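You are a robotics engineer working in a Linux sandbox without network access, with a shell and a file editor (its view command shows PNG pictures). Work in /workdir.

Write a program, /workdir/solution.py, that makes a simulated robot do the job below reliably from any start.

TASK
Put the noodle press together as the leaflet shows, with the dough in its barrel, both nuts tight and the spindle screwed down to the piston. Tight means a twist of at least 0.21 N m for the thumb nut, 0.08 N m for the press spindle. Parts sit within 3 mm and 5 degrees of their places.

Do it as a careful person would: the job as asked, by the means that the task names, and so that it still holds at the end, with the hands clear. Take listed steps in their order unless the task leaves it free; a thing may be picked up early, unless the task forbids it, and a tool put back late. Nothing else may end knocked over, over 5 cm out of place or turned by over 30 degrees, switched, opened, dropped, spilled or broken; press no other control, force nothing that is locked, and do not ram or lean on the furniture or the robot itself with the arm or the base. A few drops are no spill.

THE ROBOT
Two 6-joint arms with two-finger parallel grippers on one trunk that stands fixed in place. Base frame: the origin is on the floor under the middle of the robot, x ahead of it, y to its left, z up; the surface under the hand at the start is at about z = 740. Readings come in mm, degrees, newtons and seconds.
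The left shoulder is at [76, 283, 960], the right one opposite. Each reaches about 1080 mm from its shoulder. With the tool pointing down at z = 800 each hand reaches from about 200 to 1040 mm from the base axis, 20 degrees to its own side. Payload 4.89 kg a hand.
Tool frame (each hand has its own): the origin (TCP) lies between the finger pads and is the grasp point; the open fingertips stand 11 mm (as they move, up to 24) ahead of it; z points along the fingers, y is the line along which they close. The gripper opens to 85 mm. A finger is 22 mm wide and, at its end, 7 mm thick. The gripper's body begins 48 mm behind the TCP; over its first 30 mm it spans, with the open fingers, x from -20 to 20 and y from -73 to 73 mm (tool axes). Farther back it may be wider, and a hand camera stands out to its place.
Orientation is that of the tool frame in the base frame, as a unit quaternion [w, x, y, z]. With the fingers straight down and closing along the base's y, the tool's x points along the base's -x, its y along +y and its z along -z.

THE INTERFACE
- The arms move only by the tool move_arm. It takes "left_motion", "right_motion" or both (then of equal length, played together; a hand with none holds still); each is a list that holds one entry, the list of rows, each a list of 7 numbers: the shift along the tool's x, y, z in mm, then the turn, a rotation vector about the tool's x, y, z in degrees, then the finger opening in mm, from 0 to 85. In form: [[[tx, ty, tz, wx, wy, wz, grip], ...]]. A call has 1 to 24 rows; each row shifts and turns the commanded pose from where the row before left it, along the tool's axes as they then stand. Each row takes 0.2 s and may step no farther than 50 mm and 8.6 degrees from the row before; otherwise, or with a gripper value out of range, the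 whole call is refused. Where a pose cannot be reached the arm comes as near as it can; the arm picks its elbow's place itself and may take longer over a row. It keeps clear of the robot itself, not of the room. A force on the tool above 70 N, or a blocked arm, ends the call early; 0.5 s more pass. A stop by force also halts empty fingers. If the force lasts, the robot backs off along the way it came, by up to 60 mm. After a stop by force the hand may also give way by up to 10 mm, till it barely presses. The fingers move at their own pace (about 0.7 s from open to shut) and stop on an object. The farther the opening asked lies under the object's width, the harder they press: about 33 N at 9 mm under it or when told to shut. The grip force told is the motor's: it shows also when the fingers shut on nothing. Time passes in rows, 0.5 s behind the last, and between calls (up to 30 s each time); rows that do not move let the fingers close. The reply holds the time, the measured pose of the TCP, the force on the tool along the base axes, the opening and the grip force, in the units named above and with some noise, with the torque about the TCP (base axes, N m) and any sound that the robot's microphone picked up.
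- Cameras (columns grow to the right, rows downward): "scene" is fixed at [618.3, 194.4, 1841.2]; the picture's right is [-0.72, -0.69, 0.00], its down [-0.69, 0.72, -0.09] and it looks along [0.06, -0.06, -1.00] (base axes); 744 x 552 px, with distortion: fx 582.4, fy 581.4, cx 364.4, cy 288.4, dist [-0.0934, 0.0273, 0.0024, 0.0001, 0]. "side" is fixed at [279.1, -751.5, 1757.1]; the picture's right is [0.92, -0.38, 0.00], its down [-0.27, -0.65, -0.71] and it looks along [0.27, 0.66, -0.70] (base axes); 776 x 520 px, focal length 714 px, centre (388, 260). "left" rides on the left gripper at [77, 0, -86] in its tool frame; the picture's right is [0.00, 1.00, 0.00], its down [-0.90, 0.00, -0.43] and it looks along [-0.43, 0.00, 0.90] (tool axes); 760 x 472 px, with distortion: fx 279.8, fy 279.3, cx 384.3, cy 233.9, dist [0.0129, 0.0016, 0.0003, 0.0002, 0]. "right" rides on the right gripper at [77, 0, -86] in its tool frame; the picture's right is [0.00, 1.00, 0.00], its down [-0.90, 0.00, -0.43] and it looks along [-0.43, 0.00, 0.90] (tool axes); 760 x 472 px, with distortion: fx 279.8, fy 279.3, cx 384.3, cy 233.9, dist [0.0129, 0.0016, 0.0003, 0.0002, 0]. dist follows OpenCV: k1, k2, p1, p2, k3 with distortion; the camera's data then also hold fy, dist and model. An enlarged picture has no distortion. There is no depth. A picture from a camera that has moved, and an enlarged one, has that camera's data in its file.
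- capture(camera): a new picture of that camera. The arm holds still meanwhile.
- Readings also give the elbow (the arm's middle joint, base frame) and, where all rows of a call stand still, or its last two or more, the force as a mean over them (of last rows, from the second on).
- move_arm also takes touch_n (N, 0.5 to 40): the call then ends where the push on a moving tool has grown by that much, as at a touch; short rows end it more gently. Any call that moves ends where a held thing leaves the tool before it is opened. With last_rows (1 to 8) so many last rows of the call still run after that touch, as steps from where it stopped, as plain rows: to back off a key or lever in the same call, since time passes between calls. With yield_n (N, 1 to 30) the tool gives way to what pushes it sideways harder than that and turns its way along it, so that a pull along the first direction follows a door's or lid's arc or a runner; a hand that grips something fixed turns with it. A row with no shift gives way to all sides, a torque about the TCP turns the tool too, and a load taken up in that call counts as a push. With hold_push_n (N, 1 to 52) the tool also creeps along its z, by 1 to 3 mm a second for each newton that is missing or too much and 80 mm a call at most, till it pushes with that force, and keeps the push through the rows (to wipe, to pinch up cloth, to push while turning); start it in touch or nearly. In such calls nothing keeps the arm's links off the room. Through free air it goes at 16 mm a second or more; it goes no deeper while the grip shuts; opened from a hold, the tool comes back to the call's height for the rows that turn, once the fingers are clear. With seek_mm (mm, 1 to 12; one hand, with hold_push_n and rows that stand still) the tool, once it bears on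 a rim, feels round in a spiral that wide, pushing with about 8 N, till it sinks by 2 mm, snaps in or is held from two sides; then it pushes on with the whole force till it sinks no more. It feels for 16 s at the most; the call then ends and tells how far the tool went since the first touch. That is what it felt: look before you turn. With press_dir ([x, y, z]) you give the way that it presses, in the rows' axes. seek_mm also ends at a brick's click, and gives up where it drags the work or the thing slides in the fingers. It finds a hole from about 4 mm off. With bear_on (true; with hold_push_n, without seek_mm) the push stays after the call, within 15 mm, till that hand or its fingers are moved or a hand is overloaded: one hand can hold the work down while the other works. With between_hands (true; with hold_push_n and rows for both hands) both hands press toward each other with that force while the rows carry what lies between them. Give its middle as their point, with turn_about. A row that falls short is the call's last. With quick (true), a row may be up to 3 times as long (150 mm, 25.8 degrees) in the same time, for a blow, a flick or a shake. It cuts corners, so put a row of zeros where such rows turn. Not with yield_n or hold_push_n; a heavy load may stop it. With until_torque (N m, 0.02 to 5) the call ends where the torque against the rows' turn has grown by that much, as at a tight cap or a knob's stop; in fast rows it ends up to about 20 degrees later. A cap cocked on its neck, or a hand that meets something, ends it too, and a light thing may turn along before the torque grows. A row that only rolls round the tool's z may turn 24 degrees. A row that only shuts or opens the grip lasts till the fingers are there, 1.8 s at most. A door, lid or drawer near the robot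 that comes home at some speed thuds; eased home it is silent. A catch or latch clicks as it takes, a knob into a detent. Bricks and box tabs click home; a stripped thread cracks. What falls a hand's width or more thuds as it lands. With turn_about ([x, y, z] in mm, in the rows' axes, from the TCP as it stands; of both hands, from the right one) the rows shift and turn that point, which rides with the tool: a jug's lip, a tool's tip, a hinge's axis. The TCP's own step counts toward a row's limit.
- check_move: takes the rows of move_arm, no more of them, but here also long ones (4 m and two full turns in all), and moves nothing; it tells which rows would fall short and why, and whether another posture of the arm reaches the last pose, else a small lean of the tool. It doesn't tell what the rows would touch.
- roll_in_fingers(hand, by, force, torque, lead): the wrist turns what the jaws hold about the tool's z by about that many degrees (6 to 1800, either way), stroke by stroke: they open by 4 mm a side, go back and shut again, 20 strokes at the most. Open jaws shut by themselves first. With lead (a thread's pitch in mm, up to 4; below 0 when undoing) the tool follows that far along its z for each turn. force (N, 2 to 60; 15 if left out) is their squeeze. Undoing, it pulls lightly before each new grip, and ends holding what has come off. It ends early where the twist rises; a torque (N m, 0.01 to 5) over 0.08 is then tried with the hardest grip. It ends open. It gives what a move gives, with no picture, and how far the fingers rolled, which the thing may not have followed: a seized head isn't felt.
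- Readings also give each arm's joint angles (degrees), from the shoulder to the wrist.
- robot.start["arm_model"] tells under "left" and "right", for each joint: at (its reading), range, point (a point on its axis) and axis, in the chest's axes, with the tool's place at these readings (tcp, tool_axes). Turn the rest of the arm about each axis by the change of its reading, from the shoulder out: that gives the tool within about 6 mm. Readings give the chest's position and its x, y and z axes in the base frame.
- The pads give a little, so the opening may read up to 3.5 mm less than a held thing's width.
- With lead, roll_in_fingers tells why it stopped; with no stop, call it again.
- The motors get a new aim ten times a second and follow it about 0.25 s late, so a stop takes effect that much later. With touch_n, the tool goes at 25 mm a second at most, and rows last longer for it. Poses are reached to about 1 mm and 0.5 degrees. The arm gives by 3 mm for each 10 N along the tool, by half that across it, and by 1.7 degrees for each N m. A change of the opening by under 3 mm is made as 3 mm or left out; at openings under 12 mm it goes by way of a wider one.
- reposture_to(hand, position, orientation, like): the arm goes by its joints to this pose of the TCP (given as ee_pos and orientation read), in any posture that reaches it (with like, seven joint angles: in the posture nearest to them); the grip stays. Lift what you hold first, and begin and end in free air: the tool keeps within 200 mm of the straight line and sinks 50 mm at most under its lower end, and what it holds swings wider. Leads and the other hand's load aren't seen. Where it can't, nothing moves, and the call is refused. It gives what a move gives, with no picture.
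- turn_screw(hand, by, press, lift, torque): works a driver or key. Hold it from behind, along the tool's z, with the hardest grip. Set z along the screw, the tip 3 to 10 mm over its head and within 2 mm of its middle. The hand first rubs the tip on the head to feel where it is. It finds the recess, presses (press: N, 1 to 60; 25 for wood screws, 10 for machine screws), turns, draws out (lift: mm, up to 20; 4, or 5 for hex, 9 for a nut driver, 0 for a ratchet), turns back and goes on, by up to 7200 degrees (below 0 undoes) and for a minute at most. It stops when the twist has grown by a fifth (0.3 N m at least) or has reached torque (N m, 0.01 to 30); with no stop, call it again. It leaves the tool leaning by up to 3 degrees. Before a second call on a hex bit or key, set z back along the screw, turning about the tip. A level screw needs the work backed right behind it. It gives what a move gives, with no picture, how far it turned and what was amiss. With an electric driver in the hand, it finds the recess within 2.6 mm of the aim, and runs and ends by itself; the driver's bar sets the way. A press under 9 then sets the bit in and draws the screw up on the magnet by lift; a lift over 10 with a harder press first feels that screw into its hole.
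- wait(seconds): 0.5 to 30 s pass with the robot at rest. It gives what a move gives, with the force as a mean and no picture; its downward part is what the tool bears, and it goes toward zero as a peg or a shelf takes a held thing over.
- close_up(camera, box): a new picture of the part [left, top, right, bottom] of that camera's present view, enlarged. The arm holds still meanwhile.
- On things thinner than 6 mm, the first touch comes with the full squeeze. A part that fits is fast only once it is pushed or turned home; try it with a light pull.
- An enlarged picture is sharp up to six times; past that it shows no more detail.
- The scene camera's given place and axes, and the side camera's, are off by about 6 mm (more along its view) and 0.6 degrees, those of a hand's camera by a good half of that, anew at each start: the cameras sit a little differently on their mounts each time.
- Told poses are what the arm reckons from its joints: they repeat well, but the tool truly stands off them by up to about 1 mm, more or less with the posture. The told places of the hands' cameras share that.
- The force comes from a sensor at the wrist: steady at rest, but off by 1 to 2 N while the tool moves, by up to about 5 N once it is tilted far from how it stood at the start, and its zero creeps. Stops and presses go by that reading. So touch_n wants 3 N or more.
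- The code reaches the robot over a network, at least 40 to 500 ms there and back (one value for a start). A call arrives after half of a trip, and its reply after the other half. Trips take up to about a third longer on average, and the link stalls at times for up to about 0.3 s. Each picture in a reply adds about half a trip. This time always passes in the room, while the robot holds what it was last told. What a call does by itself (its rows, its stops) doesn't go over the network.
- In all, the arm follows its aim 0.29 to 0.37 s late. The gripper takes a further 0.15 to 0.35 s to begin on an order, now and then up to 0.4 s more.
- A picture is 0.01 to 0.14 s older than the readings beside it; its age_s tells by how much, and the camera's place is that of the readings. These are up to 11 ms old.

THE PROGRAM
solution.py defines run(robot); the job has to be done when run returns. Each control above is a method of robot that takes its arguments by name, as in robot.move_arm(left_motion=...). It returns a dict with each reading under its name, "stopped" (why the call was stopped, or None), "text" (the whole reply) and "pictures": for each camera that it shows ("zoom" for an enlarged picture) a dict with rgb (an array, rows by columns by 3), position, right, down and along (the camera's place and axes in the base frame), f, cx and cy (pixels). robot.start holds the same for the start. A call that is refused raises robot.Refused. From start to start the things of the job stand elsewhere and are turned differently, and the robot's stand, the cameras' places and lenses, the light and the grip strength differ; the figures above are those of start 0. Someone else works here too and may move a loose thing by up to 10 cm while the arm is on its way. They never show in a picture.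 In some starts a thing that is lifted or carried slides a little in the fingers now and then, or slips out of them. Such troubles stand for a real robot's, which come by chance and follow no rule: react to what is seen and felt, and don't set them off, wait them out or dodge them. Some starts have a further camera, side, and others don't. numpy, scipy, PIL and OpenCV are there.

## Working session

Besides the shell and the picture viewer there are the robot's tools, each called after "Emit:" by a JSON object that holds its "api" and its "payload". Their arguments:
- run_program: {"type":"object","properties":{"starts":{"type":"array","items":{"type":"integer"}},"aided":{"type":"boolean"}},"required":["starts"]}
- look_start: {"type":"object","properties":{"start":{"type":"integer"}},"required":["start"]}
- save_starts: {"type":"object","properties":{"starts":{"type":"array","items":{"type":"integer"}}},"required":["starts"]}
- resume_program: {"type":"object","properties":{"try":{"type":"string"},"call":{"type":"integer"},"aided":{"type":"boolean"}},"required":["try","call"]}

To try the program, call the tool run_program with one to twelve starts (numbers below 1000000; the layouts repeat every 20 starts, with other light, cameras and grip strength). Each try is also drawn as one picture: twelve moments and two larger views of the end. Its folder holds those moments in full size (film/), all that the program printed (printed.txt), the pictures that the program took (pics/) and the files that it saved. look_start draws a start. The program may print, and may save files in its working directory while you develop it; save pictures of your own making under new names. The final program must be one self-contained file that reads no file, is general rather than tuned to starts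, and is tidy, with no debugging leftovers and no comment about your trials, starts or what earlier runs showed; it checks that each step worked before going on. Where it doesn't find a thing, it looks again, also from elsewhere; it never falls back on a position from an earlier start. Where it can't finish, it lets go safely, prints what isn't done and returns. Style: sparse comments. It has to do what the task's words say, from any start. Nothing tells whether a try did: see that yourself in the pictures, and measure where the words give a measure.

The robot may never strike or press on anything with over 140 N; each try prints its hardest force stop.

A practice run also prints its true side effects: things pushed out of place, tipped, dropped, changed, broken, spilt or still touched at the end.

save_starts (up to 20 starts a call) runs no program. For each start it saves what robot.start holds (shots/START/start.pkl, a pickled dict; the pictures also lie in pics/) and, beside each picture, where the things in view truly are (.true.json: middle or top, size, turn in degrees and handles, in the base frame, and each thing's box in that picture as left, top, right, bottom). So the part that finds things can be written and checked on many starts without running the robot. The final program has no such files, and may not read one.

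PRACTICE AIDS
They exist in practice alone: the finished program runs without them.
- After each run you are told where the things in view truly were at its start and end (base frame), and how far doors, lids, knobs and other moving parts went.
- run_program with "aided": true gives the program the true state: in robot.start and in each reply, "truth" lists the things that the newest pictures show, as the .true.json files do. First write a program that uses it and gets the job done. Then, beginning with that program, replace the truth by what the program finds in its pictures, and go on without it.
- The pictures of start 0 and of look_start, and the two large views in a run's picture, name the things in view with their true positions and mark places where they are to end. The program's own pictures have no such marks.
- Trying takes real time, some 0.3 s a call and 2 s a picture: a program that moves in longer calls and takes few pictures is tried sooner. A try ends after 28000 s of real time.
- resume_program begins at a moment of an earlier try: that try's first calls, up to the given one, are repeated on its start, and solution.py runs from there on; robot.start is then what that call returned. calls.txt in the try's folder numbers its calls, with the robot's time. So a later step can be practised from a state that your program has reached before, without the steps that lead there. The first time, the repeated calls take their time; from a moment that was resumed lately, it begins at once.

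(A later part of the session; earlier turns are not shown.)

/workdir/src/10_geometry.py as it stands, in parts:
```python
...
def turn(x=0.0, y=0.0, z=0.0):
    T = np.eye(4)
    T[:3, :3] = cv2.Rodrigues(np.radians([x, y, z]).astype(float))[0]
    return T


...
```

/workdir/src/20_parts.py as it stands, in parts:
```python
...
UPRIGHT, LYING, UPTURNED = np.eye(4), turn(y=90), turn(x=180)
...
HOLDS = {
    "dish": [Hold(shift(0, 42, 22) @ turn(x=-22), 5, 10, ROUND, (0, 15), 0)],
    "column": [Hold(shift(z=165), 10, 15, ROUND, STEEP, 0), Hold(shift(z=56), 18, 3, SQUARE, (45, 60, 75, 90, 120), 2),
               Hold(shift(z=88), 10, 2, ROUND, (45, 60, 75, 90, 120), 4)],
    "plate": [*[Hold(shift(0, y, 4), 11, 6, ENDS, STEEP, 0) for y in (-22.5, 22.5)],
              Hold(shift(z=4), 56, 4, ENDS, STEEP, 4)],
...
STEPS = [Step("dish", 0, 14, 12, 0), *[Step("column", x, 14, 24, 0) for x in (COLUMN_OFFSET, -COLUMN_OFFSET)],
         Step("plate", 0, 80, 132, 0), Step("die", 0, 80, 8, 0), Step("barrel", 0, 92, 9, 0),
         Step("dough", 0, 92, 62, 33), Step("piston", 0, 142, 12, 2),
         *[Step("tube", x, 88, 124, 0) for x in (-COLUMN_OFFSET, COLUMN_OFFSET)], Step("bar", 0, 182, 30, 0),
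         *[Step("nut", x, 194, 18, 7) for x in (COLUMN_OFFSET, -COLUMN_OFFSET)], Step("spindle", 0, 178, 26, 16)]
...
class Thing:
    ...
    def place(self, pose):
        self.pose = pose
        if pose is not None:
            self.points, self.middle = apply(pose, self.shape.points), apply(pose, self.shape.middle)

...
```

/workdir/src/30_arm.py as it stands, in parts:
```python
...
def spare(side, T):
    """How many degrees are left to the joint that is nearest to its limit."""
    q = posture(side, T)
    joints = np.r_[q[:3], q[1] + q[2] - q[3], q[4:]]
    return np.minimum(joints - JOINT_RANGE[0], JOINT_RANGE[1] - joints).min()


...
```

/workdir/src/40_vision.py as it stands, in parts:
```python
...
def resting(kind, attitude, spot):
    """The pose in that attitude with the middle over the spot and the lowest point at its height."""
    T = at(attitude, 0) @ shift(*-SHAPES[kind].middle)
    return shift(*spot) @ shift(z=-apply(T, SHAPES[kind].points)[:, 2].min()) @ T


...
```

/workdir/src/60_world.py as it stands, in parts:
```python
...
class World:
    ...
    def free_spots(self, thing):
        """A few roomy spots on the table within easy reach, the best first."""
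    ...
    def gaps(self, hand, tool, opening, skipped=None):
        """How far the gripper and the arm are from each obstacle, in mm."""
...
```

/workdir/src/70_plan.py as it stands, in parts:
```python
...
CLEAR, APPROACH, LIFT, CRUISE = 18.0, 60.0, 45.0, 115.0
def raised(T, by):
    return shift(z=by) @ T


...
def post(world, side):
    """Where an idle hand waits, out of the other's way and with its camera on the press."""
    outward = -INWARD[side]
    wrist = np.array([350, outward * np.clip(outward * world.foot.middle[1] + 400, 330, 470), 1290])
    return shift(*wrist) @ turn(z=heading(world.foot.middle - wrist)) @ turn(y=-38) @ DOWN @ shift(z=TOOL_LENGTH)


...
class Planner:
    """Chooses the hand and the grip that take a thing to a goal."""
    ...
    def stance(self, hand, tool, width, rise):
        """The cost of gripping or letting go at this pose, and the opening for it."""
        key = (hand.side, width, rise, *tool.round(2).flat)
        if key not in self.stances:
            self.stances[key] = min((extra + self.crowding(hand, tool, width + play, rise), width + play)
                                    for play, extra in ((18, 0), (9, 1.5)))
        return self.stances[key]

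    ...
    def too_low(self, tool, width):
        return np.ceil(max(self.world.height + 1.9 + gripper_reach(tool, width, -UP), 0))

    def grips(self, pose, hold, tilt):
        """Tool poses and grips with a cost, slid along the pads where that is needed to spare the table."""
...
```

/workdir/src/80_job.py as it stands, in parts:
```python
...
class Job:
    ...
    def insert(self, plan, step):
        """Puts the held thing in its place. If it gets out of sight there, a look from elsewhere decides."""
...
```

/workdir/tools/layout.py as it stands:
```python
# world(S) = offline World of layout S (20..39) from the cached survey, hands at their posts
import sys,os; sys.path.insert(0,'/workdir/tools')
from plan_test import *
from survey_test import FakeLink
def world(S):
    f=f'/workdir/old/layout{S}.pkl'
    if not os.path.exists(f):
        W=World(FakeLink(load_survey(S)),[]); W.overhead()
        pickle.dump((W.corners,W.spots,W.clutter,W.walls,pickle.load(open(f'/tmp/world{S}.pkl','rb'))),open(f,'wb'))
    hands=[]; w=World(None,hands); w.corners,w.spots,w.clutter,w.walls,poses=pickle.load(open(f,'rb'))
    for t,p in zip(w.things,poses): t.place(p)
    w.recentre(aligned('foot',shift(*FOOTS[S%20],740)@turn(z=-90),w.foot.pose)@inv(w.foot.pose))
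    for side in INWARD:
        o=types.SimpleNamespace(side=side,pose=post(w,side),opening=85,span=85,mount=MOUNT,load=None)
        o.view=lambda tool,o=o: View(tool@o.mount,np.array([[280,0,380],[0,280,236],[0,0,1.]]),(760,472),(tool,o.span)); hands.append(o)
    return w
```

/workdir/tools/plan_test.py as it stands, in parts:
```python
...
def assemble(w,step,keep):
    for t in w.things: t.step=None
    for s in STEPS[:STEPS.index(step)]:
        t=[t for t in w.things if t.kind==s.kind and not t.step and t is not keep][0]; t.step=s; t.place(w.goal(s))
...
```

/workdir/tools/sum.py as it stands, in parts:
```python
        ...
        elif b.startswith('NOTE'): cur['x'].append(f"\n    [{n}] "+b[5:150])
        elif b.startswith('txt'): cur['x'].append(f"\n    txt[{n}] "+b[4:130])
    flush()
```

```bash
cd /workdir; python3 tools/sum.py 54 | cut -c1-170 | head -40; grep -h ENDCHECK runs/024*/log.txt | cut -c1-300
```

```text
== 024_start54
start   
    [3] drops spindle bar dish barrel
[35] dish m0.92 p0.88 w0.78 c0.09 <l c5.6 t22/22 w5> 
    [51] INJECT dish row 7 of 15 [566.0, 146.5, 890.8] 
    !![52] it slipped out of the fingers 
    !![57] it is not to be seen in its place
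[72] dish m0.90 p0.92 w0.76 l0.75 c0.84 <l c5.7 t22/22 w5>
[99] column m0.88 p0.92 w0.71 l0.71 c0.77 <l c3.9 t0/0 w10>
[124] column m0.86 p0.87 w0.71 l0.72 c0.72 <l c3.9 t0/0 w10>
[150] plate m0.88 p0.87 w0.68 l0.80 c0.81 <l c6.5 t0/0 w11>
[175] die m0.87 p0.92 w0.68 l0.73 c0.72 <l c6.9 t0/0 w54>
[200] barrel m0.90 p0.93 w0.63 c0.17 <r c4.1 t0/0 w49> 
    txt[214] heard: thud, thud, thud 
    [214] INJECT barrel row 11 of 19 [609.0, 110.9, 1035.6] 
    !![215] it slipped out of the fingers 
    !![220] it is not to be seen in its place
[236] barrel m0.71 p0.80 w0.51 l0.62 c0.61 <l c10.6 t13/75 w44> 
    !![274] it does not sit right
[289] barrel m0.91 p0.94 w0.52 l0.74 c0.76 <l c4.4 t4/0 w49> 
    !![315] it does not sit right
[330] barrel m0.90 p0.95 w0.52 l0.76 c0.77 <l c5.6 t1/0 w49> 
    !![353] it does not sit right
[368] barrel m0.92 p0.95 w0.53 l0.76 c0.74 <l c6.0 t3/0 w49> 
    !![392] it does not sit right
[407] barrel m0.92 p0.95 w0.52 l0.75 c0.77 <l c6.1 t3/0 w49> 
    !![432] it does not sit right
[447] barrel m0.90 p0.95 w0.52 l0.76 c0.77 <l c7.8 t1/0 w49> 
    !![471] it does not sit right
[486] barrel m0.90 p0.90 w0.52 l0.72 c0.75 <l c10.1 t15/15 w49> 
    !![510] it does not sit right
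[525] barrel m0.90 p0.74 w0.51 l0.59 c0.40 <l c12.3 t45/45 w44> 
    !![554] it is not to be seen in its place 
    !![559] it is not to be seen in its place
[574] barrel   
    !![583] the barrel is not where it was
[1065 t2048] ENDCHECK spindle -0.01:[-176.0] 0.27:[-176.0] 0.24:[-176.0] 0.19:[-176.0] 0.14:[-176.0] 0.22:[-176.0] 0.21:[-176.0] 0.31:[-176.0] 0.39:[-176.0] 0.29:[-176.0]
[1008 t1871] ENDCHECK spindle 0.01:[180.0] 0.23:[179.0] 0.2:[179.0] 0.17:[179.0] 0.12:[180.0] 0.18:[179.0] 0.26:[179.0] 0.32:[179.0] 0.39:[179.0] 0.32:[179.0]
```

```bash
cd /workdir && python3 tools/sum.py 56 59 66 | grep -B1 "^    \|==\|RELAY" | grep -v "^--" | cut -c1-170
```

```text
== 024_start56
start   
    [3] drops barrel plate dough dish
[35] dish m0.88 p0.86 w0.78 c0.16 <r c6.0 t22/22 w5> 
    txt[49] heard: thud 
    [49] INJECT dish row 12 of 21 [652.4, -27.7, 889.5] 
    !![50] it slipped out of the fingers 
    !![55] it is not to be seen in its place
[98] column m0.88 p0.87 <l c4.5 t0/0 w10> 
    !![112] it slipped out of the fingers
[178] plate m0.89 p0.80 <l c7.4 t0/0 w11> 
    txt[192] heard: thud 
    [192] INJECT plate row 6 of 18 [623.3, 321.2, 1001.6] 
    !![193] it slipped out of the fingers
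[259] barrel m0.91 p0.92 <r c3.2 t0/0 w49> 
    !![272] it slipped out of the fingers
[286] barrel m0.78 p0.57 <r c7.8 t28/60 w44> 
    [300] INJECT barrel row 0 of 24 [577.4, -290.9, 893.6] 
    !![301] it slipped out of the fingers
[341] dough m0.88 p0.92 <r c4.5 t0/0 w33> 
    [358] squeeze 0.38 ask 31 w 31.6 
    [364] squeeze 2.28 ask 30 w 29.6 
    txt[368] heard: thud 
    [368] INJECT dough row 10 of 21 [696.8, -105.5, 1030.8] 
    !![371] it slipped out of the fingers
[385] dough m0.79 p0.90 <r c11.5 t30/60 w33> 
    [404] squeeze 0.62 ask 31 w 31.6 
    !![407] it slipped out of the fingers
[421] dough m0.79 p0.89 <r c11.4 t30/60 w33> 
    [440] squeeze 0.68 ask 31 w 31.3 
    !![443] it slipped out of the fingers
[457] dough m0.78 p0.81 w0.66 c0.09 <r c12.9 t15/75 w33> 
    [474] squeeze 0.78 ask 31 w 31.6 
    !![479] it slipped out of the fingers 
    !![484] it is not to be seen in its place
[498] dough m0.79 p0.86 w0.66 l0.72 c0.81 <r c12.2 t30/60 w33> 
    [518] squeeze 0.55 ask 31 w 31.6 
    [524] squeeze 2.4 ask 30 w 29.6
[914] spindle m0.65 p0.66 w0.68 l0.62 c0.70 <l c8.6 t3/90 w14> 
    !![1072] the fingers met something
== 024_start59
start   
    [3] drops bar dough piston spindle
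[193] dough m0.91 p0.93 <r c3.6 t0/0 w33> 
    [210] squeeze 2.2 ask 31 w 29.9 
    txt[214] heard: thud 
    [214] INJECT dough row 5 of 24 [475.0, -267.8, 1032.1] 
    !![217] it slipped out of the fingers
[233] dough m0.80 p0.83 w0.68 c0.07 <r c9.8 t60/30 w33> 
    [250] squeeze 0.92 ask 31 w 31.2 
    !![256] it slipped out of the fingers 
    !![261] it is not to be seen in its place
[277] dough m0.88 p0.91 w0.68 l0.76 c0.76 <r c4.9 t0/0 w33> 
    [297] squeeze 0.98 ask 31 w 31.2
[318] piston m0.83 p0.86 <r c4.4 t0/0 w18> 
    txt[332] heard: thud 
    [332] INJECT piston row 6 of 19 [634.7, -29.0, 1018.7] 
    !![333] it slipped out of the fingers
[424] bar m0.88 p0.85 <l c4.7 t0/0 w32> 
    txt[438] heard: thud 
    [438] INJECT bar row 4 of 17 [428.6, 362.1, 943.8] 
    !![439] it slipped out of the fingers
[454] bar m0.92  
    !![506] no grip leads to its place
[522] bar m0.92  
    txt[572] stops so far: 1, the hardest at 70 N 
    txt[573] stops so far: 1, the hardest at 70 N 
    txt[574] stops so far: 1, the hardest at 70 N 
    !![574] no grip leads to its place 
    txt[575] stops so far: 1, the hardest at 70 N 
    txt[576] stops so far: 1, the hardest at 70 N 
    txt[577] stops so far: 1, the hardest at 70 N 
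    txt[588] stops so far: 1, the hardest at 70 N 
    txt[589] stops so far: 1, the hardest at 70 N 
    txt[590] stops so far: 1, the hardest at 70 N
[590] bar m0.94  
    txt[591] stops so far: 1, the hardest at 70 N 
    txt[592] stops so far: 1, the hardest at 70 N 
    txt[595] stops so far: 1, the hardest at 70 N 
    txt[597] stops so far: 1, the hardest at 70 N 
    txt[598] stops so far: 1, the hardest at 70 N 
    txt[599] stops so far: 1, the hardest at 70 N 
    txt[600] stops so far: 1, the hardest at 70 N 
    txt[601] stops so far: 1, the hardest at 70 N 
    txt[602] stops so far: 1, the hardest at 70 N 
    txt[603] stops so far: 1, the hardest at 70 N 
    txt[604] stops so far: 1, the hardest at 70 N 
    txt[605] stops so far: 1, the hardest at 70 N 
    txt[608] stops so far: 1, the hardest at 70 N 
    txt[610] stops so far: 1, the hardest at 70 N 
    txt[611] stops so far: 1, the hardest at 70 N 
    txt[612] stops so far: 1, the hardest at 70 N 
    txt[613] stops so far: 1, the hardest at 70 N 
    txt[614] stops so far: 1, the hardest at 70 N 
    txt[615] stops so far: 1, the hardest at 70 N 
    txt[616] stops so far: 1, the hardest at 70 N 
    txt[617] stops so far: 1, the hardest at 70 N 
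    txt[618] stops so far: 1, the hardest at 70 N 
    txt[621] stops so far: 1, the hardest at 70 N 
    txt[623] stops so far: 1, the hardest at 70 N 
    txt[624] stops so far: 1, the hardest at 70 N 
    txt[625] stops so far: 1, the hardest at 70 N 
    txt[626] stops so far: 1, the hardest at 70 N 
    txt[627] stops so far: 1, the hardest at 70 N 
    txt[628] stops so far: 1, the hardest at 70 N 
    txt[629] stops so far: 1, the hardest at 70 N 
    txt[630] stops so far: 1, the hardest at 70 N 
    txt[631] stops so far: 1, the hardest at 70 N 
    txt[634] stops so far: 1, the hardest at 70 N 
    txt[636] stops so far: 1, the hardest at 70 N 
    txt[637] stops so far: 1, the hardest at 70 N 
    txt[638] stops so far: 1, the hardest at 70 N 
    txt[639] stops so far: 1, the hardest at 70 N 
    txt[640] stops so far: 1, the hardest at 70 N 
    txt[641] stops so far: 1, the hardest at 70 N 
    txt[642] stops so far: 1, the hardest at 70 N 
    !![642] no grip leads to its place 
    txt[643] stops so far: 1, the hardest at 70 N 
    txt[644] stops so far: 1, the hardest at 70 N 
    txt[645] stops so far: 1, the hardest at 70 N 
    txt[656] stops so far: 1, the hardest at 70 N 
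    txt[657] stops so far: 1, the hardest at 70 N 
    txt[658] stops so far: 1, the hardest at 70 N
[658] bar m0.93  
    txt[659] stops so far: 1, the hardest at 70 N 
    txt[660] stops so far: 1, the hardest at 70 N 
    txt[663] stops so far: 1, the hardest at 70 N 
    txt[665] stops so far: 1, the hardest at 70 N 
    !![665] the fingers cannot get at it 
    txt[666] stops so far: 1, the hardest at 70 N 
    txt[667] stops so far: 1, the hardest at 70 N 
    txt[668] stops so far: 1, the hardest at 70 N 
    txt[679] stops so far: 1, the hardest at 70 N 
    txt[680] stops so far: 1, the hardest at 70 N 
    txt[681] stops so far: 1, the hardest at 70 N
[681] bar m0.94  
    txt[682] stops so far: 1, the hardest at 70 N 
    txt[683] stops so far: 1, the hardest at 70 N 
    txt[686] stops so far: 1, the hardest at 70 N 
    txt[688] stops so far: 1, the hardest at 70 N 
    txt[689] stops so far: 1, the hardest at 70 N 
    txt[690] stops so far: 1, the hardest at 70 N 
    txt[691] stops so far: 1, the hardest at 70 N 
    txt[692] stops so far: 1, the hardest at 70 N 
    txt[693] stops so far: 1, the hardest at 70 N 
    txt[694] stops so far: 1, the hardest at 70 N 
    txt[695] stops so far: 1, the hardest at 70 N 
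    txt[696] stops so far: 1, the hardest at 70 N 
    txt[699] stops so far: 1, the hardest at 70 N 
    txt[701] stops so far: 1, the hardest at 70 N 
    txt[702] stops so far: 1, the hardest at 70 N 
    txt[703] stops so far: 1, the hardest at 70 N 
    txt[704] stops so far: 1, the hardest at 70 N 
    txt[705] stops so far: 1, the hardest at 70 N 
    txt[706] stops so far: 1, the hardest at 70 N 
    txt[707] stops so far: 1, the hardest at 70 N 
    txt[708] stops so far: 1, the hardest at 70 N 
    txt[709] stops so far: 1, the hardest at 70 N 
    txt[712] stops so far: 1, the hardest at 70 N 
    txt[714] stops so far: 1, the hardest at 70 N 
    txt[715] stops so far: 1, the hardest at 70 N 
    txt[716] stops so far: 1, the hardest at 70 N 
    txt[717] stops so far: 1, the hardest at 70 N 
    txt[718] stops so far: 1, the hardest at 70 N 
    txt[719] stops so far: 1, the hardest at 70 N 
    txt[720] stops so far: 1, the hardest at 70 N 
    txt[721] stops so far: 1, the hardest at 70 N 
    txt[722] stops so far: 1, the hardest at 70 N 
    txt[725] stops so far: 1, the hardest at 70 N 
    txt[727] stops so far: 1, the hardest at 70 N 
    txt[728] stops so far: 1, the hardest at 70 N 
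    txt[729] stops so far: 1, the hardest at 70 N 
    txt[730] stops so far: 1, the hardest at 70 N 
    txt[731] stops so far: 1, the hardest at 70 N 
    txt[732] stops so far: 1, the hardest at 70 N 
    txt[733] stops so far: 1, the hardest at 70 N 
    !![733] no grip leads to its place 
    txt[734] stops so far: 1, the hardest at 70 N 
    txt[735] stops so far: 1, the hardest at 70 N 
    txt[736] stops so far: 1, the hardest at 70 N 
    txt[747] stops so far: 1, the hardest at 70 N 
    txt[748] stops so far: 1, the hardest at 70 N 
    txt[749] stops so far: 1, the hardest at 70 N
[749] bar m0.94  
    txt[750] stops so far: 1, the hardest at 70 N 
    txt[751] stops so far: 1, the hardest at 70 N 
    txt[754] stops so far: 1, the hardest at 70 N 
    txt[756] stops so far: 1, the hardest at 70 N 
    txt[757] stops so far: 1, the hardest at 70 N 
    txt[758] stops so far: 1, the hardest at 70 N 
    txt[759] stops so far: 1, the hardest at 70 N 
    txt[760] stops so far: 1, the hardest at 70 N 
    txt[761] stops so far: 1, the hardest at 70 N 
    txt[762] stops so far: 1, the hardest at 70 N 
    txt[763] stops so far: 1, the hardest at 70 N 
    txt[764] stops so far: 1, the hardest at 70 N 
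    txt[767] stops so far: 1, the hardest at 70 N 
    txt[769] stops so far: 1, the hardest at 70 N 
    txt[770] stops so far: 1, the hardest at 70 N 
    txt[771] stops so far: 1, the hardest at 70 N 
    txt[772] stops so far: 1, the hardest at 70 N 
    txt[773] stops so far: 1, the hardest at 70 N 
    txt[774] stops so far: 1, the hardest at 70 N 
    txt[775] stops so far: 1, the hardest at 70 N 
    txt[776] stops so far: 1, the hardest at 70 N 
    txt[777] stops so far: 1, the hardest at 70 N 
    txt[780] stops so far: 1, the hardest at 70 N 
    txt[782] stops so far: 1, the hardest at 70 N 
    txt[783] stops so far: 1, the hardest at 70 N 
    txt[784] stops so far: 1, the hardest at 70 N 
    txt[785] stops so far: 1, the hardest at 70 N 
    txt[786] stops so far: 1, the hardest at 70 N 
    txt[787] stops so far: 1, the hardest at 70 N 
    txt[788] stops so far: 1, the hardest at 70 N 
    txt[789] stops so far: 1, the hardest at 70 N 
    txt[790] stops so far: 1, the hardest at 70 N 
    txt[793] stops so far: 1, the hardest at 70 N 
    txt[795] stops so far: 1, the hardest at 70 N 
    txt[796] stops so far: 1, the hardest at 70 N 
    txt[797] stops so far: 1, the hardest at 70 N 
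    txt[798] stops so far: 1, the hardest at 70 N 
    txt[799] stops so far: 1, the hardest at 70 N 
    txt[800] stops so far: 1, the hardest at 70 N 
    txt[801] stops so far: 1, the hardest at 70 N 
    !![801] no grip leads to its place 
    txt[802] stops so far: 1, the hardest at 70 N 
    txt[803] stops so far: 1, the hardest at 70 N 
    txt[804] stops so far: 1, the hardest at 70 N 
    txt[815] stops so far: 1, the hardest at 70 N 
    txt[816] stops so far: 1, the hardest at 70 N 
    txt[817] stops so far: 1, the hardest at 70 N
[817] bar m0.93  
    txt[818] stops so far: 1, the hardest at 70 N 
    txt[819] stops so far: 1, the hardest at 70 N 
    txt[822] stops so far: 1, the hardest at 70 N 
    txt[824] stops so far: 1, the hardest at 70 N 
    txt[825] stops so far: 1, the hardest at 70 N 
    txt[826] stops so far: 1, the hardest at 70 N 
    txt[827] stops so far: 1, the hardest at 70 N 
    txt[828] stops so far: 1, the hardest at 70 N 
    txt[829] stops so far: 1, the hardest at 70 N 
    txt[830] stops so far: 1, the hardest at 70 N 
    txt[831] stops so far: 1, the hardest at 70 N 
    txt[832] stops so far: 1, the hardest at 70 N 
    txt[835] stops so far: 1, the hardest at 70 N 
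    txt[837] stops so far: 1, the hardest at 70 N 
    txt[838] stops so far: 1, the hardest at 70 N 
    txt[839] stops so far: 1, the hardest at 70 N 
    txt[840] stops so far: 1, the hardest at 70 N 
    txt[841] stops so far: 1, the hardest at 70 N 
    txt[842] stops so far: 1, the hardest at 70 N 
    txt[843] stops so far: 1, the hardest at 70 N 
    txt[844] stops so far: 1, the hardest at 70 N 
    txt[845] stops so far: 1, the hardest at 70 N 
    txt[848] stops so far: 1, the hardest at 70 N 
    txt[850] stops so far: 1, the hardest at 70 N 
    txt[851] stops so far: 1, the hardest at 70 N 
    txt[852] stops so far: 1, the hardest at 70 N 
    txt[853] stops so far: 1, the hardest at 70 N 
    txt[854] stops so far: 1, the hardest at 70 N 
    txt[855] stops so far: 1, the hardest at 70 N 
    txt[856] stops so far: 1, the hardest at 70 N 
    txt[857] stops so far: 1, the hardest at 70 N 
    txt[858] stops so far: 1, the hardest at 70 N 
    txt[861] stops so far: 1, the hardest at 70 N 
    txt[863] stops so far: 1, the hardest at 70 N 
    txt[864] stops so far: 1, the hardest at 70 N 
    txt[865] stops so far: 1, the hardest at 70 N 
    txt[866] stops so far: 1, the hardest at 70 N 
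    txt[867] stops so far: 1, the hardest at 70 N 
    txt[868] stops so far: 1, the hardest at 70 N 
    txt[869] stops so far: 1, the hardest at 70 N 
    !![869] no grip leads to its place 
    txt[870] stops so far: 1, the hardest at 70 N 
    txt[871] stops so far: 1, the hardest at 70 N 
    txt[872] stops so far: 1, the hardest at 70 N 
    txt[883] stops so far: 1, the hardest at 70 N 
    txt[884] stops so far: 1, the hardest at 70 N 
    txt[885] stops so far: 1, the hardest at 70 N
[885] bar m0.93  
    txt[886] stops so far: 1, the hardest at 70 N 
    txt[887] stops so far: 1, the hardest at 70 N 
    txt[890] stops so far: 1, the hardest at 70 N 
    txt[892] stops so far: 1, the hardest at 70 N 
    txt[893] stops so far: 1, the hardest at 70 N 
    txt[894] stops so far: 1, the hardest at 70 N 
    txt[895] stops so far: 1, the hardest at 70 N 
    txt[896] stops so far: 1, the hardest at 70 N 
    txt[897] stops so far: 1, the hardest at 70 N 
    txt[898] stops so far: 1, the hardest at 70 N 
    txt[899] stops so far: 1, the hardest at 70 N 
    txt[900] stops so far: 1, the hardest at 70 N 
    txt[903] stops so far: 1, the hardest at 70 N 
    txt[905] stops so far: 1, the hardest at 70 N 
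    !![905] the fingers cannot get at it 
    txt[906] stops so far: 1, the hardest at 70 N 
    txt[907] stops so far: 1, the hardest at 70 N 
    txt[908] stops so far: 1, the hardest at 70 N 
    txt[919] stops so far: 1, the hardest at 70 N 
    txt[920] stops so far: 1, the hardest at 70 N 
    txt[921] stops so far: 1, the hardest at 70 N
[921] bar m0.94  
    txt[922] stops so far: 1, the hardest at 70 N 
    txt[923] stops so far: 1, the hardest at 70 N 
    txt[926] stops so far: 1, the hardest at 70 N 
    txt[928] stops so far: 1, the hardest at 70 N 
    txt[929] stops so far: 1, the hardest at 70 N 
    txt[930] stops so far: 1, the hardest at 70 N 
    txt[931] stops so far: 1, the hardest at 70 N 
    txt[932] stops so far: 1, the hardest at 70 N 
    txt[933] stops so far: 1, the hardest at 70 N 
    txt[934] stops so far: 1, the hardest at 70 N 
    txt[935] stops so far: 1, the hardest at 70 N 
    txt[936] stops so far: 1, the hardest at 70 N 
    txt[939] stops so far: 1, the hardest at 70 N 
    txt[941] stops so far: 1, the hardest at 70 N 
    txt[942] stops so far: 1, the hardest at 70 N 
    txt[943] stops so far: 1, the hardest at 70 N 
    txt[944] stops so far: 1, the hardest at 70 N 
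    txt[945] stops so far: 1, the hardest at 70 N 
    txt[946] stops so far: 1, the hardest at 70 N 
    txt[947] stops so far: 1, the hardest at 70 N 
    txt[948] stops so far: 1, the hardest at 70 N 
    txt[949] stops so far: 1, the hardest at 70 N 
    txt[952] stops so far: 1, the hardest at 70 N 
    txt[954] stops so far: 1, the hardest at 70 N 
    txt[955] stops so far: 1, the hardest at 70 N 
    txt[956] stops so far: 1, the hardest at 70 N 
    txt[957] stops so far: 1, the hardest at 70 N 
    txt[958] stops so far: 1, the hardest at 70 N 
    txt[959] stops so far: 1, the hardest at 70 N 
    txt[960] stops so far: 1, the hardest at 70 N 
    txt[961] stops so far: 1, the hardest at 70 N 
    txt[962] stops so far: 1, the hardest at 70 N 
    txt[965] stops so far: 1, the hardest at 70 N 
    txt[967] stops so far: 1, the hardest at 70 N 
    txt[968] stops so far: 1, the hardest at 70 N 
    txt[969] stops so far: 1, the hardest at 70 N 
    txt[970] stops so far: 1, the hardest at 70 N 
    txt[971] stops so far: 1, the hardest at 70 N 
    txt[972] stops so far: 1, the hardest at 70 N 
    txt[973] stops so far: 1, the hardest at 70 N 
    !![973] no grip leads to its place 
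    txt[974] stops so far: 1, the hardest at 70 N 
    txt[975] stops so far: 1, the hardest at 70 N 
    txt[976] stops so far: 1, the hardest at 70 N
== 024_start66
start   
    [3] drops tube nut die column
[60] column m0.89 p0.90 w0.71 c0.09 <l c4.4 t0/0 w10> 
    txt[75] heard: thud 
    [75] INJECT column row 10 of 17 [709.9, 126.0, 1029.7] 
    !![76] it slipped out of the fingers 
    !![81] it is not to be seen in its place
[96] column m0.87 p0.88 w0.71 l0.70 c0.73 <l c16.2 t30/30 w18 RELAY><l c5.0 t0/0 w10>
[143] column m0.75 p0.79 <r c12.4 t15/75 w10> 
    !![156] it slipped out of the fingers
[172] column m0.78 p0.77 <r c13.4 t15/75 w10> 
    !![186] it slipped out of the fingers
[202] column m0.77 p0.78 <r c13.7 t15/75 w10> 
    !![215] it slipped out of the fingers
[231] column m0.77 p0.79 w0.67 l0.58 c0.62 <r c12.1 t0/0 w18 RELAY><r c9.3 t45/45 w18>
[300] die m0.85 p0.92 w0.67 c0.15 <l c7.3 t0/0 w54> 
    txt[314] heard: thud 
    [314] INJECT die row 9 of 16 [709.9, 59.1, 945.4] 
    !![315] it slipped out of the fingers 
    !![320] it is not to be seen in its place
[385] dough m0.93 p0.96 w0.66 l0.73 c0.78 <r c4.7 t0/0 w33> 
    [402] squeeze 0.88 ask 31 w 31.2
[446] tube m0.94 p0.92 <r c5.6 t0/0 w22> 
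    txt[460] heard: thud 
    [460] INJECT tube row 2 of 13 [800.5, -164.4, 974.9] 
    !![461] it slipped out of the fingers
[551] nut m0.90 p0.94 <r c6.1 t0/0 w30> 
    [565] INJECT nut row 2 of 21 [787.9, -243.9, 963.4] 
    !![566] it slipped out of the fingers
[582] nut m0.83 p0.91 w0.57 l0.64 <r c18.9 t45/45 w30 RELAY><r c11.2 t15/75 w30> 
    !![642] it does not go in
[862] spindle m0.64 p0.67 w0.67 l0.63 c0.69 <l c8.5 t0/90 w14> 
    !![1016] the fingers met something
```

```bash
cd /workdir && sed -i "s/elif b.startswith('txt'): /elif b.startswith('txt') and not b.startswith('txt stops so far'): /" tools/sum.py
L() { awk -v a=$2 -v b=$3 '{n=substr($1,2)+0} n>=a&&n<=b' runs/$1/log.txt | grep -v "rough\|stops so far" | cut -c1-${4:-165}; }; declare -f L > tools/L.sh
L 024_start66 151 156 | head -8; echo; L 024_start66 184 186 | head; echo; L 024_start56 110 112| head -5;  L 024_start56 270 272| head -5; echo;  L 024_start59 568 573 | head -12; grep "fit.*bar" runs/024_start59/log.txt | grep -v rough | sed -n '4,7p' | cut -c1-170
```

```text
[151 t299]    mv r pick>travel>_c2 22  [623.1, -397.7, 826.3] F [-0.5, 0.3, 0.7] Mz 0.0 w 28.5 0.1 
[152 t299]   fit 266 advance>pick column 0.79/0.79 d [-0.5  0.1  0. ] at [ 624.1 -288.1  747.2] lean 90.0 err [-0.8 -0.1 -1.8] 0.1s
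[153 t300]    mv r pick>line>_c2 1  [622.5, -396.2, 822.2] F [-0.4, -0.2, 0.4] Mz 0.01 w 28.5 0.1 
[154 t303]    mv r feel>line>_c2 12 {'touch_n': 4} [622.7, -381.6, 769.5] F [-0.4, -0.1, 0.5] Mz 0.0 w 28.5 0.2 
[155 t305]    mv r pick>grip>_c2 1  [622.6, -381.5, 768.7] F [-0.9, 0.0, 0.7] Mz -0.01 w 9.9 29.7 
[156 t307]    mv r feel>line>_c2 10 {'touch_n': 12} [622.1, -381.7, 791.6] F [-0.8, 0.3, -0.1] Mz -0.03 w 0.0 22.8 STOP stopped in row 6 (right hand): the held thing
[156 t307] SETBACK it slipped out of the fingers

[184 t359]    mv r aim>line>_c2 1  [622.5, -382.9, 769.1] F [-0.6, -0.1, 0.6] Mz -0.01 w 27.9 0.1 
[185 t361]    mv r pick>grip>_c2 1  [622.5, -382.9, 769.5] F [-0.8, -0.5, 1.8] Mz -0.01 w 9.9 29.9 
[186 t362]    mv r feel>line>_c2 9 {'touch_n': 12} [622.1, -382.7, 795.8] F [-0.9, 0.4, -0.1] Mz -0.04 w 0.0 23.5 STOP stopped in row 6 (right hand): the held thing 
[186 t362] SETBACK it slipped out of the fingers

[110 t227]    mv l pick>grip>_c2 1  [832.6, 331.5, 924.7] F [0.8, 0.0, 0.9] Mz 0.03 w 9.9 32.0 
[111 t230]    mv l feel>line>_c2 9 {'touch_n': 12} [832.6, 331.9, 968.3] F [0.4, 0.0, -2.6] Mz 0.0 w 9.9 31.6 
[112 t232]    mv l guide>travel>_c2 18  [827.9, 323.4, 1031.4] F [0.0, 0.4, 0.6] Mz 0.0 w 0.0 25.7 STOP stopped in row 5 (left hand): the held thing left the tool; t
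[112 t232] SETBACK it slipped out of the fingers
[270 t541]    mv r feel>line>_c2 11 {'touch_n': 4} [530.1, -245.0, 801.1] F [-0.5, 0.7, 0.6] Mz -0.01 w 67.3 0.1 
[271 t544]    mv r pick>grip>_c2 1  [530.2, -245.0, 801.2] F [-0.7, 0.2, 0.8] Mz -0.01 w 47.6 30.9 
[272 t546]    mv r feel>line>_c2 9 {'touch_n': 12} [529.4, -244.6, 846.4] F [0.0, 0.2, -0.4] Mz -0.03 w 37.1 0.1 STOP stopped in row 9 (right hand): the held thing l
[272 t546] SETBACK it slipped out of the fingers

[568 t1031]    mv l study>travel>_c2 22  [436.7, 348.9, 1099.5] F [1.2, -0.9, 0.2] Mz -0.12 w 85.3 0.1 
[569 t1035]    mv l drag>grip>_c2 1  [436.7, 349.0, 1099.3] F [1.0, -0.6, 0.4] Mz -0.12 w 0.0 21.9 
[570 t1040]    mv l drag>travel>_c2 21  [416.8, 633.3, 846.0] F [0.9, -1.6, 0.3] Mz 0.0 w 0.0 21.8 
[571 t1043]    mv l feel>line>_c2 13 {'touch_n': 4} [417.8, 632.6, 785.8] F [0.8, -1.6, 0.7] Mz -0.01 w 0.0 22.1 STOP stopped in row 13 (left hand): the force on the
[572 t1045]    mv l drag>line>_c2 7 {'hold_push_n': 7} [418.5, 646.1, 785.8] F [1.3, -1.3, 1.4] Mz -0.02 w 0.0 22.0 STOP stopped in row 6 (left hand): the force on t
[573 t1047]    mv l drag>line>_c2 5  [418.2, 645.9, 845.6] F [0.4, -1.6, -0.4] Mz -0.03 w 0.0 22.0 
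[173 t300]   fit 248 settled>refit barrel 0.91/0.88 d [0.1 0.1 0. ] at [751.6 161.8 739.7] lean 0.3 err [ 0.5  0.9 -0.3] 0.1s
[176 t305]   fit 249 advance>pick barrel 0.92/0.92 d [-0.3 -0.4  0. ] at [751.1 161.6 739.7] lean 0.0 err [ 0.1  0.6 -0.3] 0.1s
[185 t320]   fit 253 line_up>refit barrel 0.78/0.69 d [-0.   0.  -0.1] at [611.6 111.2 865.2] lean 0.7 err [ 1.3 -0.1 -0.8] 0.0s
[185 t320]   fit 255 line_up>refit barrel 0.78/0.69 d [-0.1 -0.1  0. ] at [611.5 111.1 865.2] lean 0.7 err [ 1.2 -0.1 -0.8] 0.1s
```

```bash
cd /workdir && . tools/L.sh; L 024_start59 439 506 | grep "refit bar\|drag>line.*hold\|feel" | cut -c1-150 | head -14; L 024_start59 572 572 400 | cut -c130-400 | head -3
```

```text
[460 t763]   fit 502 settled>refit bar 0.59/0.49 d [-0.   0.   0.1] at [430.7 369.8 761.8] lean 172.0 err [  8.5  -0.7 -45.1] 0.1s
[460 t763]   fit 504 settled>refit bar 0.90/0.89 d [-0.1 -0.1  0.4] at [430.5 370.8 762.8] lean 179.7 err [  8.5  -1.2 -44.2] 0.1s
[464 t778]    mv l feel>line>_c2 13 {'touch_n': 4} [432.9, 364.0, 785.8] F [0.6, -1.0, 0.9] Mz -0.02 w 0.0 33.9 STOP stopped in row 13 (left hand): th
[465 t783]    mv l drag>line>_c2 19 {'hold_push_n': 7} [414.7, 437.1, 785.6] F [1.8, -3.1, 4.9] Mz -0.01 w 0.0 34.1 
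[473 t795]   fit 508 settled>refit bar 0.90/0.90 d [-0.1 -0.   0.3] at [412.5 443.  762.4] lean 179.7 err [0.5 0.  0.4] 0.1s
[473 t795]   fit 510 settled>refit bar 0.91/0.91 d [-0.  0.  0.] at [412.5 443.  762.2] lean 179.9 err [0.5 0.  0.2] 0.1s
[477 t810]    mv l feel>line>_c2 13 {'touch_n': 4} [420.2, 441.6, 785.9] F [0.2, -1.1, -0.2] Mz -0.01 w 0.0 33.3 STOP stopped in row 13 (left hand): t
[478 t814]    mv l drag>line>_c2 19 {'hold_push_n': 7} [419.7, 516.1, 785.8] F [0.7, -4.1, 6.8] Mz 0.01 w 0.0 31.9 
[486 t826]   fit 513 settled>refit bar 0.92/0.92 d [ 0.   0.1 -0. ] at [412.9 514.3 761.9] lean 179.7 err [ 0.9  0.2 -0.1] 0.1s
[486 t826]   fit 515 settled>refit bar 0.92/0.92 d [-0.   0.1  0.1] at [412.8 514.3 761.9] lean 179.5 err [ 0.9  0.2 -0.1] 0.1s
[490 t842]    mv l feel>line>_c2 13 {'touch_n': 4} [419.6, 512.5, 785.6] F [0.2, -1.6, 1.1] Mz 0.0 w 0.0 33.6 STOP stopped in row 13 (left hand): the 
[491 t846]    mv l drag>line>_c2 19 {'hold_push_n': 7} [419.5, 586.5, 785.8] F [1.1, -3.2, 5.2] Mz -0.03 w 0.0 31.8 
[499 t860]   fit 518 settled>refit bar 0.92/0.92 d [-0.1  0.1  0.1] at [413.5 585.3 762.1] lean 179.7 err [ 0.6 -0.7  0.1] 0.1s
[499 t860]   fit 520 settled>refit bar 0.92/0.92 d [-0.1  0.   0.1] at [413.5 585.3 762.1] lean 179.7 err [ 0.6 -0.7  0.1] 0.1s
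in row 6 (left hand): the force on the tool passed its limit at 70 N (the readings are from after the 
```

```bash
cd /workdir && cat src/30_arm.py; cat tools/plan_test.py | cut -c1-220; sed -n 1,30p tools/replay.py | cut -c1-200
```

```text
# ---------------------------------------------------------------- the arms' geometry

DOWN = np.diag([-1.0, 1.0, -1.0, 1.0])
INWARD = {"left": -1, "right": 1}
UPPER_ARM, FOREARM, WRIST_SIDE, WRIST_LINK, TOOL_LENGTH = 425.0, 392.0, 134.0, 100.0, 242.0
BODY = np.array([[[-150, -560, 0], [-80, -80, 0]], [[150, 560, 870], [80, 80, 1500]]])
JOINT_RANGE = np.array([[-75, -85, 22, -40, -68, -165], [75, 102, 152, 255, 68, 165]])


def arm_base(side):
    return np.array([60.0, -420.0 * INWARD[side], 960.0])


def posture(side, T):
    """Swing, shoulder, elbow, pitch, tilt and roll that put the tool at T. Out of reach the elbow is straight."""
    wrist = T[:3, 3] - TOOL_LENGTH * T[:3, 2] - arm_base(side)
    out = max(np.hypot(*wrist[:2]), WRIST_SIDE + 30)
    swing = heading(wrist) - INWARD[side] * np.degrees(np.arcsin(WRIST_SIDE / out))
    M = turn(z=-swing) @ T @ DOWN
    pitch, tilt, roll = np.arctan2(M[0, 2], M[2, 2]), -np.arcsin(M[1, 2].clip(-1, 1)), np.arctan2(M[1, 0], M[1, 1])
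    ahead = np.sqrt(out ** 2 - WRIST_SIDE ** 2) - WRIST_LINK * np.cos(pitch)
    above = wrist[2] + WRIST_LINK * np.sin(pitch)
    elbow = np.arccos(np.clip((ahead ** 2 + above ** 2 - UPPER_ARM ** 2 - FOREARM ** 2)
                              / (2 * UPPER_ARM * FOREARM), -1, 1)) * (out > WRIST_SIDE + 30)
    shoulder = np.arctan2(ahead, above) - np.arctan2(FOREARM * np.sin(elbow), UPPER_ARM + FOREARM * np.cos(elbow))
    return np.r_[swing, np.degrees([shoulder, elbow, pitch, tilt, roll])]


def spare(side, T):
    """How many degrees are left to the joint that is nearest to its limit."""
    q = posture(side, T)
    joints = np.r_[q[:3], q[1] + q[2] - q[3], q[4:]]
    return np.minimum(joints - JOINT_RANGE[0], JOINT_RANGE[1] - joints).min()


def joint_frames(side, q):
    """Frames at the shoulder, the elbow, the end of the forearm, the wrist and the tool."""
    shoulder = shift(*arm_base(side)) @ turn(z=q[0]) @ turn(y=q[1])
    elbow = shoulder @ shift(z=UPPER_ARM) @ turn(y=q[2])
    forearm = elbow @ shift(z=FOREARM) @ turn(y=q[3] - q[1] - q[2])
    wrist = forearm @ shift(WRIST_LINK, INWARD[side] * WRIST_SIDE) @ turn(x=q[4]) @ turn(z=q[5]) @ DOWN
    return shoulder, elbow, forearm, wrist, wrist @ shift(z=TOOL_LENGTH)


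def ball_row(frame, start, end, radius):
    count = int(norm(np.subtract(end, start)) / 35) + 2
    return np.c_[np.linspace(start, end, count), np.full(count, radius), np.full(count, frame)]


# Balls that wrap the links of the right arm: centre, radius and the joint frame they ride on.
LINK_BALLS = np.vstack([
    ball_row(0, (0, 0, 0), (0, 160, 0), 66), ball_row(0, (0, 138, 0), (0, 138, 425), 55),
    ball_row(1, (0, 25, 0), (0, 150, 0), 63), ball_row(1, (0, 7, 0), (0, 7, 392), 45),
    ball_row(2, (0, -12, 0), (0, 134, 0), 46), ball_row(2, (-18, 134, 0), (100, 134, 0), 46),
    ball_row(3, (0, 0, -20), (0, 0, 115), 46)])


def link_balls(side, q):
    frames = np.array(joint_frames(side, q))[LINK_BALLS[:, 4].astype(int)]
    centres = np.einsum("nij,nj->ni", frames[:, :3, :3], LINK_BALLS[:, :3] * [1, INWARD[side], 1])
    return centres + frames[:, :3, 3], LINK_BALLS[:, 3]


def fingertip(opening):
    return np.sqrt(57.15 ** 2 - (opening / 2 - 4.9) ** 2) - 32.9


@cache
def gripper_boxes(opening):
    """Lower and upper corners of the boxes that make up half a gripper (y > 0), in the tool frame."""
    y, z = opening / 2, fingertip(opening)
    boxes = np.array([
        [-11, y, z - 7, 11, y + 7.5, z], [-11, y, z - 40, 11, y + 14, z - 6],
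        [-13.5, y, z - 45, 13.5, y + 24, z - 33], [-19.5, 0.8 * y, z - 58, 19.5, y + 32, z - 40],
        [-20, 0.5 * y, -50, 20, 0.65 * y + 46, z - 56], [-20, 0, -95, 20, 0.25 * y + 63, -48],
        [-38, 0, -150, 38, 43, -76], [-57, 0, -120, 0, 22, -70], [30, 0, -122, 102, 14, -78]])
    boxes[boxes[:, 1] == 0, 1] = -1
    return boxes[:, :3], boxes[:, 3:]


FAR = 30.0


def box_gap(low, high, X, radius=0.0):
    outside = np.maximum(np.maximum(low - X[:, None], X[:, None] - high), 0)
    return (np.sqrt((outside ** 2).sum(2).min(1)) - radius).min(initial=FAR)


def gripper_gap(tool, opening, X, radius=0.0):
    local = apply(inv(tool), X)
    local[:, 1] = np.abs(local[:, 1])
    low, high = gripper_boxes(opening)
    near = ((local > low.min(0) - FAR - radius) & (local < high.max(0) + FAR + radius)).all(1)
    return box_gap(low, high, local[near], radius)


def gripper_reach(tool, opening, direction):
    """How far the gripper extends in a direction of the base frame."""
    x, y, z = direction @ tool[:3, :3]
    return direction @ tool[:3, 3] + np.maximum(*(c * [x, abs(y), z] for c in gripper_boxes(opening))).sum(1).max()


def effort(side, A, B):
    """About how many seconds the way between two poses takes."""
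    change = posture(side, B) - posture(side, A)
    return max(norm(A[:3, 3] - B[:3, 3]) / 200, norm([*change[3:5], change[0] + change[5]]) / 42)
import sys,time; sys.path.insert(0,'/workdir/tools')
from replay import *
def show(p): return "DRAG" if p.grip is None else f"<{p.hand.side[0]} c{p.cost:.0f} t{180-lean(p.tool):.0f}/{180-lean(p.goal@p.grip):.0f} w{p.width}/{p.opening} g{np.round(p.grip[:3,3])}{'' if p.final else f' RELAY lean 
def chain(w,t,step):
    out=[]; t0=time.time(); keep=t.pose
    for h in w.hands: h.pose=post(w,h.side)
    try:
        for _ in range(4):
            p=Planner(w,t,w.hands).plan(step); out.append(show(p))
            if p.final: break
            if p.grip is None: t.place(p.goal); continue
            att=min(ATTITUDES[t.kind],key=lambda A:abs(lean(A)-{('die',75):0,('bar',50):0,('bar',128):90}.get((t.kind,round(lean(p.goal))),lean(p.goal))))
            ax=np.cross(p.goal[:3,2],UP); R=turn(*unit(ax)*(lean(p.goal)-lean(att)))@p.goal
            t.place(resting(t.kind,R,[*apply(p.goal,t.shape.middle)[:2],740]))
    except Setback as e: out.append('FAIL '+str(e))
    t.place(keep)
    return ' '.join(out)+f' {time.time()-t0:.0f}s'
def assemble(w,step,keep):
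    for t in w.things: t.step=None
    for s in STEPS[:STEPS.index(step)]:
        t=[t for t in w.things if t.kind==s.kind and not t.step and t is not keep][0]; t.step=s; t.place(w.goal(s))
if __name__=='__main__':
  for n,kind in (('017_start50','spindle'),('017_start53','spindle'),('016_start24','nut')):
    R=Run(n); S=loadall(R.dir+'/states.pkl'); k=[k for k,s in enumerate(S) if 'no grip' in s['tag']][0]
    w,_=R.state(k); t=max((t for t in w.standing() if t.kind==kind and not t.step),key=lambda t:lean(t.pose)); step=[s for s in STEPS if s.kind==kind][0]; assemble(w,step,t)
    print(n,kind,f'{lean(t.pose):.0f}',chain(w,t,step),flush=True)
# python3 tools/replay.py RUN [cols w] FIT... -> overlays of logged fits (green result, magenta start) in view/a.png
import sys; sys.path.insert(0,'/workdir/tools')
from dev import *
def loadall(f):
    out=[]
    with open(f,'rb') as h:
        try:
            while 1: out.append(pickle.load(h))
        except (EOFError,pickle.UnpicklingError): return out
class Run:
    def __init__(s,name):
        s.dir=sorted(glob.glob(f'/workdir/runs/*_start{name}'))[-1] if str(name).isdigit() else '/workdir/runs/'+name
        P=loadall(s.dir+'/pictures.pkl'); s.jpg={p[0]:p[1] for p in P}; s.truth={p[0]:p[2] for p in P}; s.fits={f['n']:f for f in loadall(s.dir+'/fits.pkl')}
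    def picture(s,d):
        p=Picture(np.ascontiguousarray(cv2.imdecode(s.jpg[d['id']],1)[...,::-1]),d['pose'],d['lens'],d['gripper']); p.table_tone=d['tone']; return p
    def args(s,n):
        f=s.fits[n]; return [Thing(*t) for t in f['things']],[s.picture(d) for d in f['pictures']],f['leeway'],[Thing(*t) for t in f['others']],f['axes'],f['finest']
    def state(s,k):
        d=loadall(s.dir+'/states.pkl')[k]; hands=[]
        w=World(None,hands)
        for t,(kind,pose,step) in zip(w.things,d['things']): t.place(pose); t.step=step and Step(*step)
        w.corners,w.spots,w.clutter,w.walls=d['corners'],d['spots'].astype(float),d['clutter'].astype(float),d['walls']
        for h in d['hands']:
            o=types.SimpleNamespace(**h); o.load=h['load'] and Load(w.things[h['load'][0]],*h['load'][1:]); o.span=o.load.width if o.load else o.opening
            o.view=lambda tool,o=o: View(tool@o.mount,np.array([[280,0,380],[0,280,236],[0,0,1.]]),(760,472),(tool,o.span)); hands.append(o)
        return w,d['tag']
def draw(p,things,others,pose,g=1.25,start=True):
    im=cv2.resize(bgr(p.rgb,g),None,fx=2,fy=2,interpolation=cv2.INTER_CUBIC); M=pose@inv(things[0].pose)
    for T,c in [(np.eye(4),(255,0,255))]*start+[(M,(0,255,0))]:
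        E=p.template([Thing(t.kind,T@t.pose) for t in things],2,others)[0]
```

```bash
cd /workdir && cat /tmp/fuzz_moved.txt | grep -v "^moved [0-9]* [0-9]*s$" | cut -c1-170 | head -30; cat > /tmp/bar.py <<'EOF'
import sys; sys.path.insert(0,'/workdir/tools')
from layout import *
w=world(39); t=[t for t in w.things if t.kind=='bar'][0]; step=[s for s in STEPS if s.kind=='bar'][0]; assemble(w,step,t)
for h in w.hands: h.pose=post(w,h.side)
t.place(resting('bar',turn(z=-90)@UPTURNED,[413,370,740]))
P=Planner(w,t,w.hands); hold=HOLDS['bar'][0]; h=w.hands[0]
G=list(P.grips(t.pose,hold,180)); print(len(G))
for tool,grip,e in G[:1]:
    print(tool[:3,3],P.stance(h,tool,32,LIFT))
    spot=next(w.free_spots(t))
    for ang in (128,120,112):
      for yaw in (0,90,180,270):
        g=resting('bar',turn(z=yaw)@turn(x=ang),spot); f=P.too_low(g@grip,32); g=raised(g,f)
        print(ang,yaw,f,P.too_low(g@grip,41),P.stance(h,g@grip,32,LIFT),spare(h.side,g@grip).round(),w.gaps(h,g@grip,41,t).round())
EOF
OMP_NUM_THREADS=1 python3 /tmp/bar.py | head -30
```

```text
moved 22 76s 
   ok 10 bar(0) DRAG0 l8t0/0w32  33s
moved 23 37s 
   ok 13 spindle(90) l10t20/20w14>R90 r6t20/70w14  4s
moved 26 36s 
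   FAIL 13 spindle(90)  {'the fingers cannot get at it study'} 5s
moved 29 41s 
   ok 4 die(0) r7t15/15w54>R0 r6t0/0w54  11s 
   ok 13 spindle(90) l12t20/20w14>R90 r6t20/70w14  3s
moved 30 32s 
   ok 13 spindle(90) l14t35/35w14>R90 r6t20/70w14  3s
moved 33 31s 
   ok 13 spindle(90) l10t20/20w14>R90 r5t20/70w14  3s
moved 42 53s 
   ok 10 bar(0) DRAG0 l7t0/0w32  19s
moved 43 47s 
   ok 4 die(0) r8t15/15w54>R0 l6t0/0w54  10s 
   ok 13 spindle(90) l10t20/20w14>R90 r6t20/70w14  5s
2
[413.   370.   775.16] (np.float64(0.5010233014312759), 50)
128 0 4.0 3.0 (inf, 41) 21.0 [  -1.  309.  757.   30. -102.]
128 90 4.0 3.0 (inf, 41) 27.0 [ -1. 396. 819.  30.  30. -13.]
128 180 4.0 3.0 (inf, 41) -22.0 [ -1. 354. 905.  30.  32.]
128 270 4.0 3.0 (inf, 41) -22.0 [ -1. 247. 863.  30.  -3.]
120 0 7.0 4.0 (inf, 41) 15.0 [  -1.  309.  748.   30.   30. -102.]
120 90 7.0 4.0 (inf, 41) 26.0 [ -1. 399. 819.  30.  30. -28.]
120 180 7.0 4.0 (inf, 41) -22.0 [ -1. 354. 908.  30.  25.]
120 270 7.0 4.0 (inf, 41) -22.0 [ -1. 239. 863.  28.  -8.]
112 0 21.0 1.0 (inf, 41) 9.0 [   2.  309.  743.   30.   30.   30. -104.]
112 90 21.0 1.0 (inf, 41) 22.0 [  2. 403. 819.  29.  30. -35.]
112 180 21.0 1.0 (inf, 41) -22.0 [  2. 354. 912.  30.  19.]
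112 270 21.0 1.0 (inf, 41) -22.0 [  2. 233. 863.  21. -10.]
```

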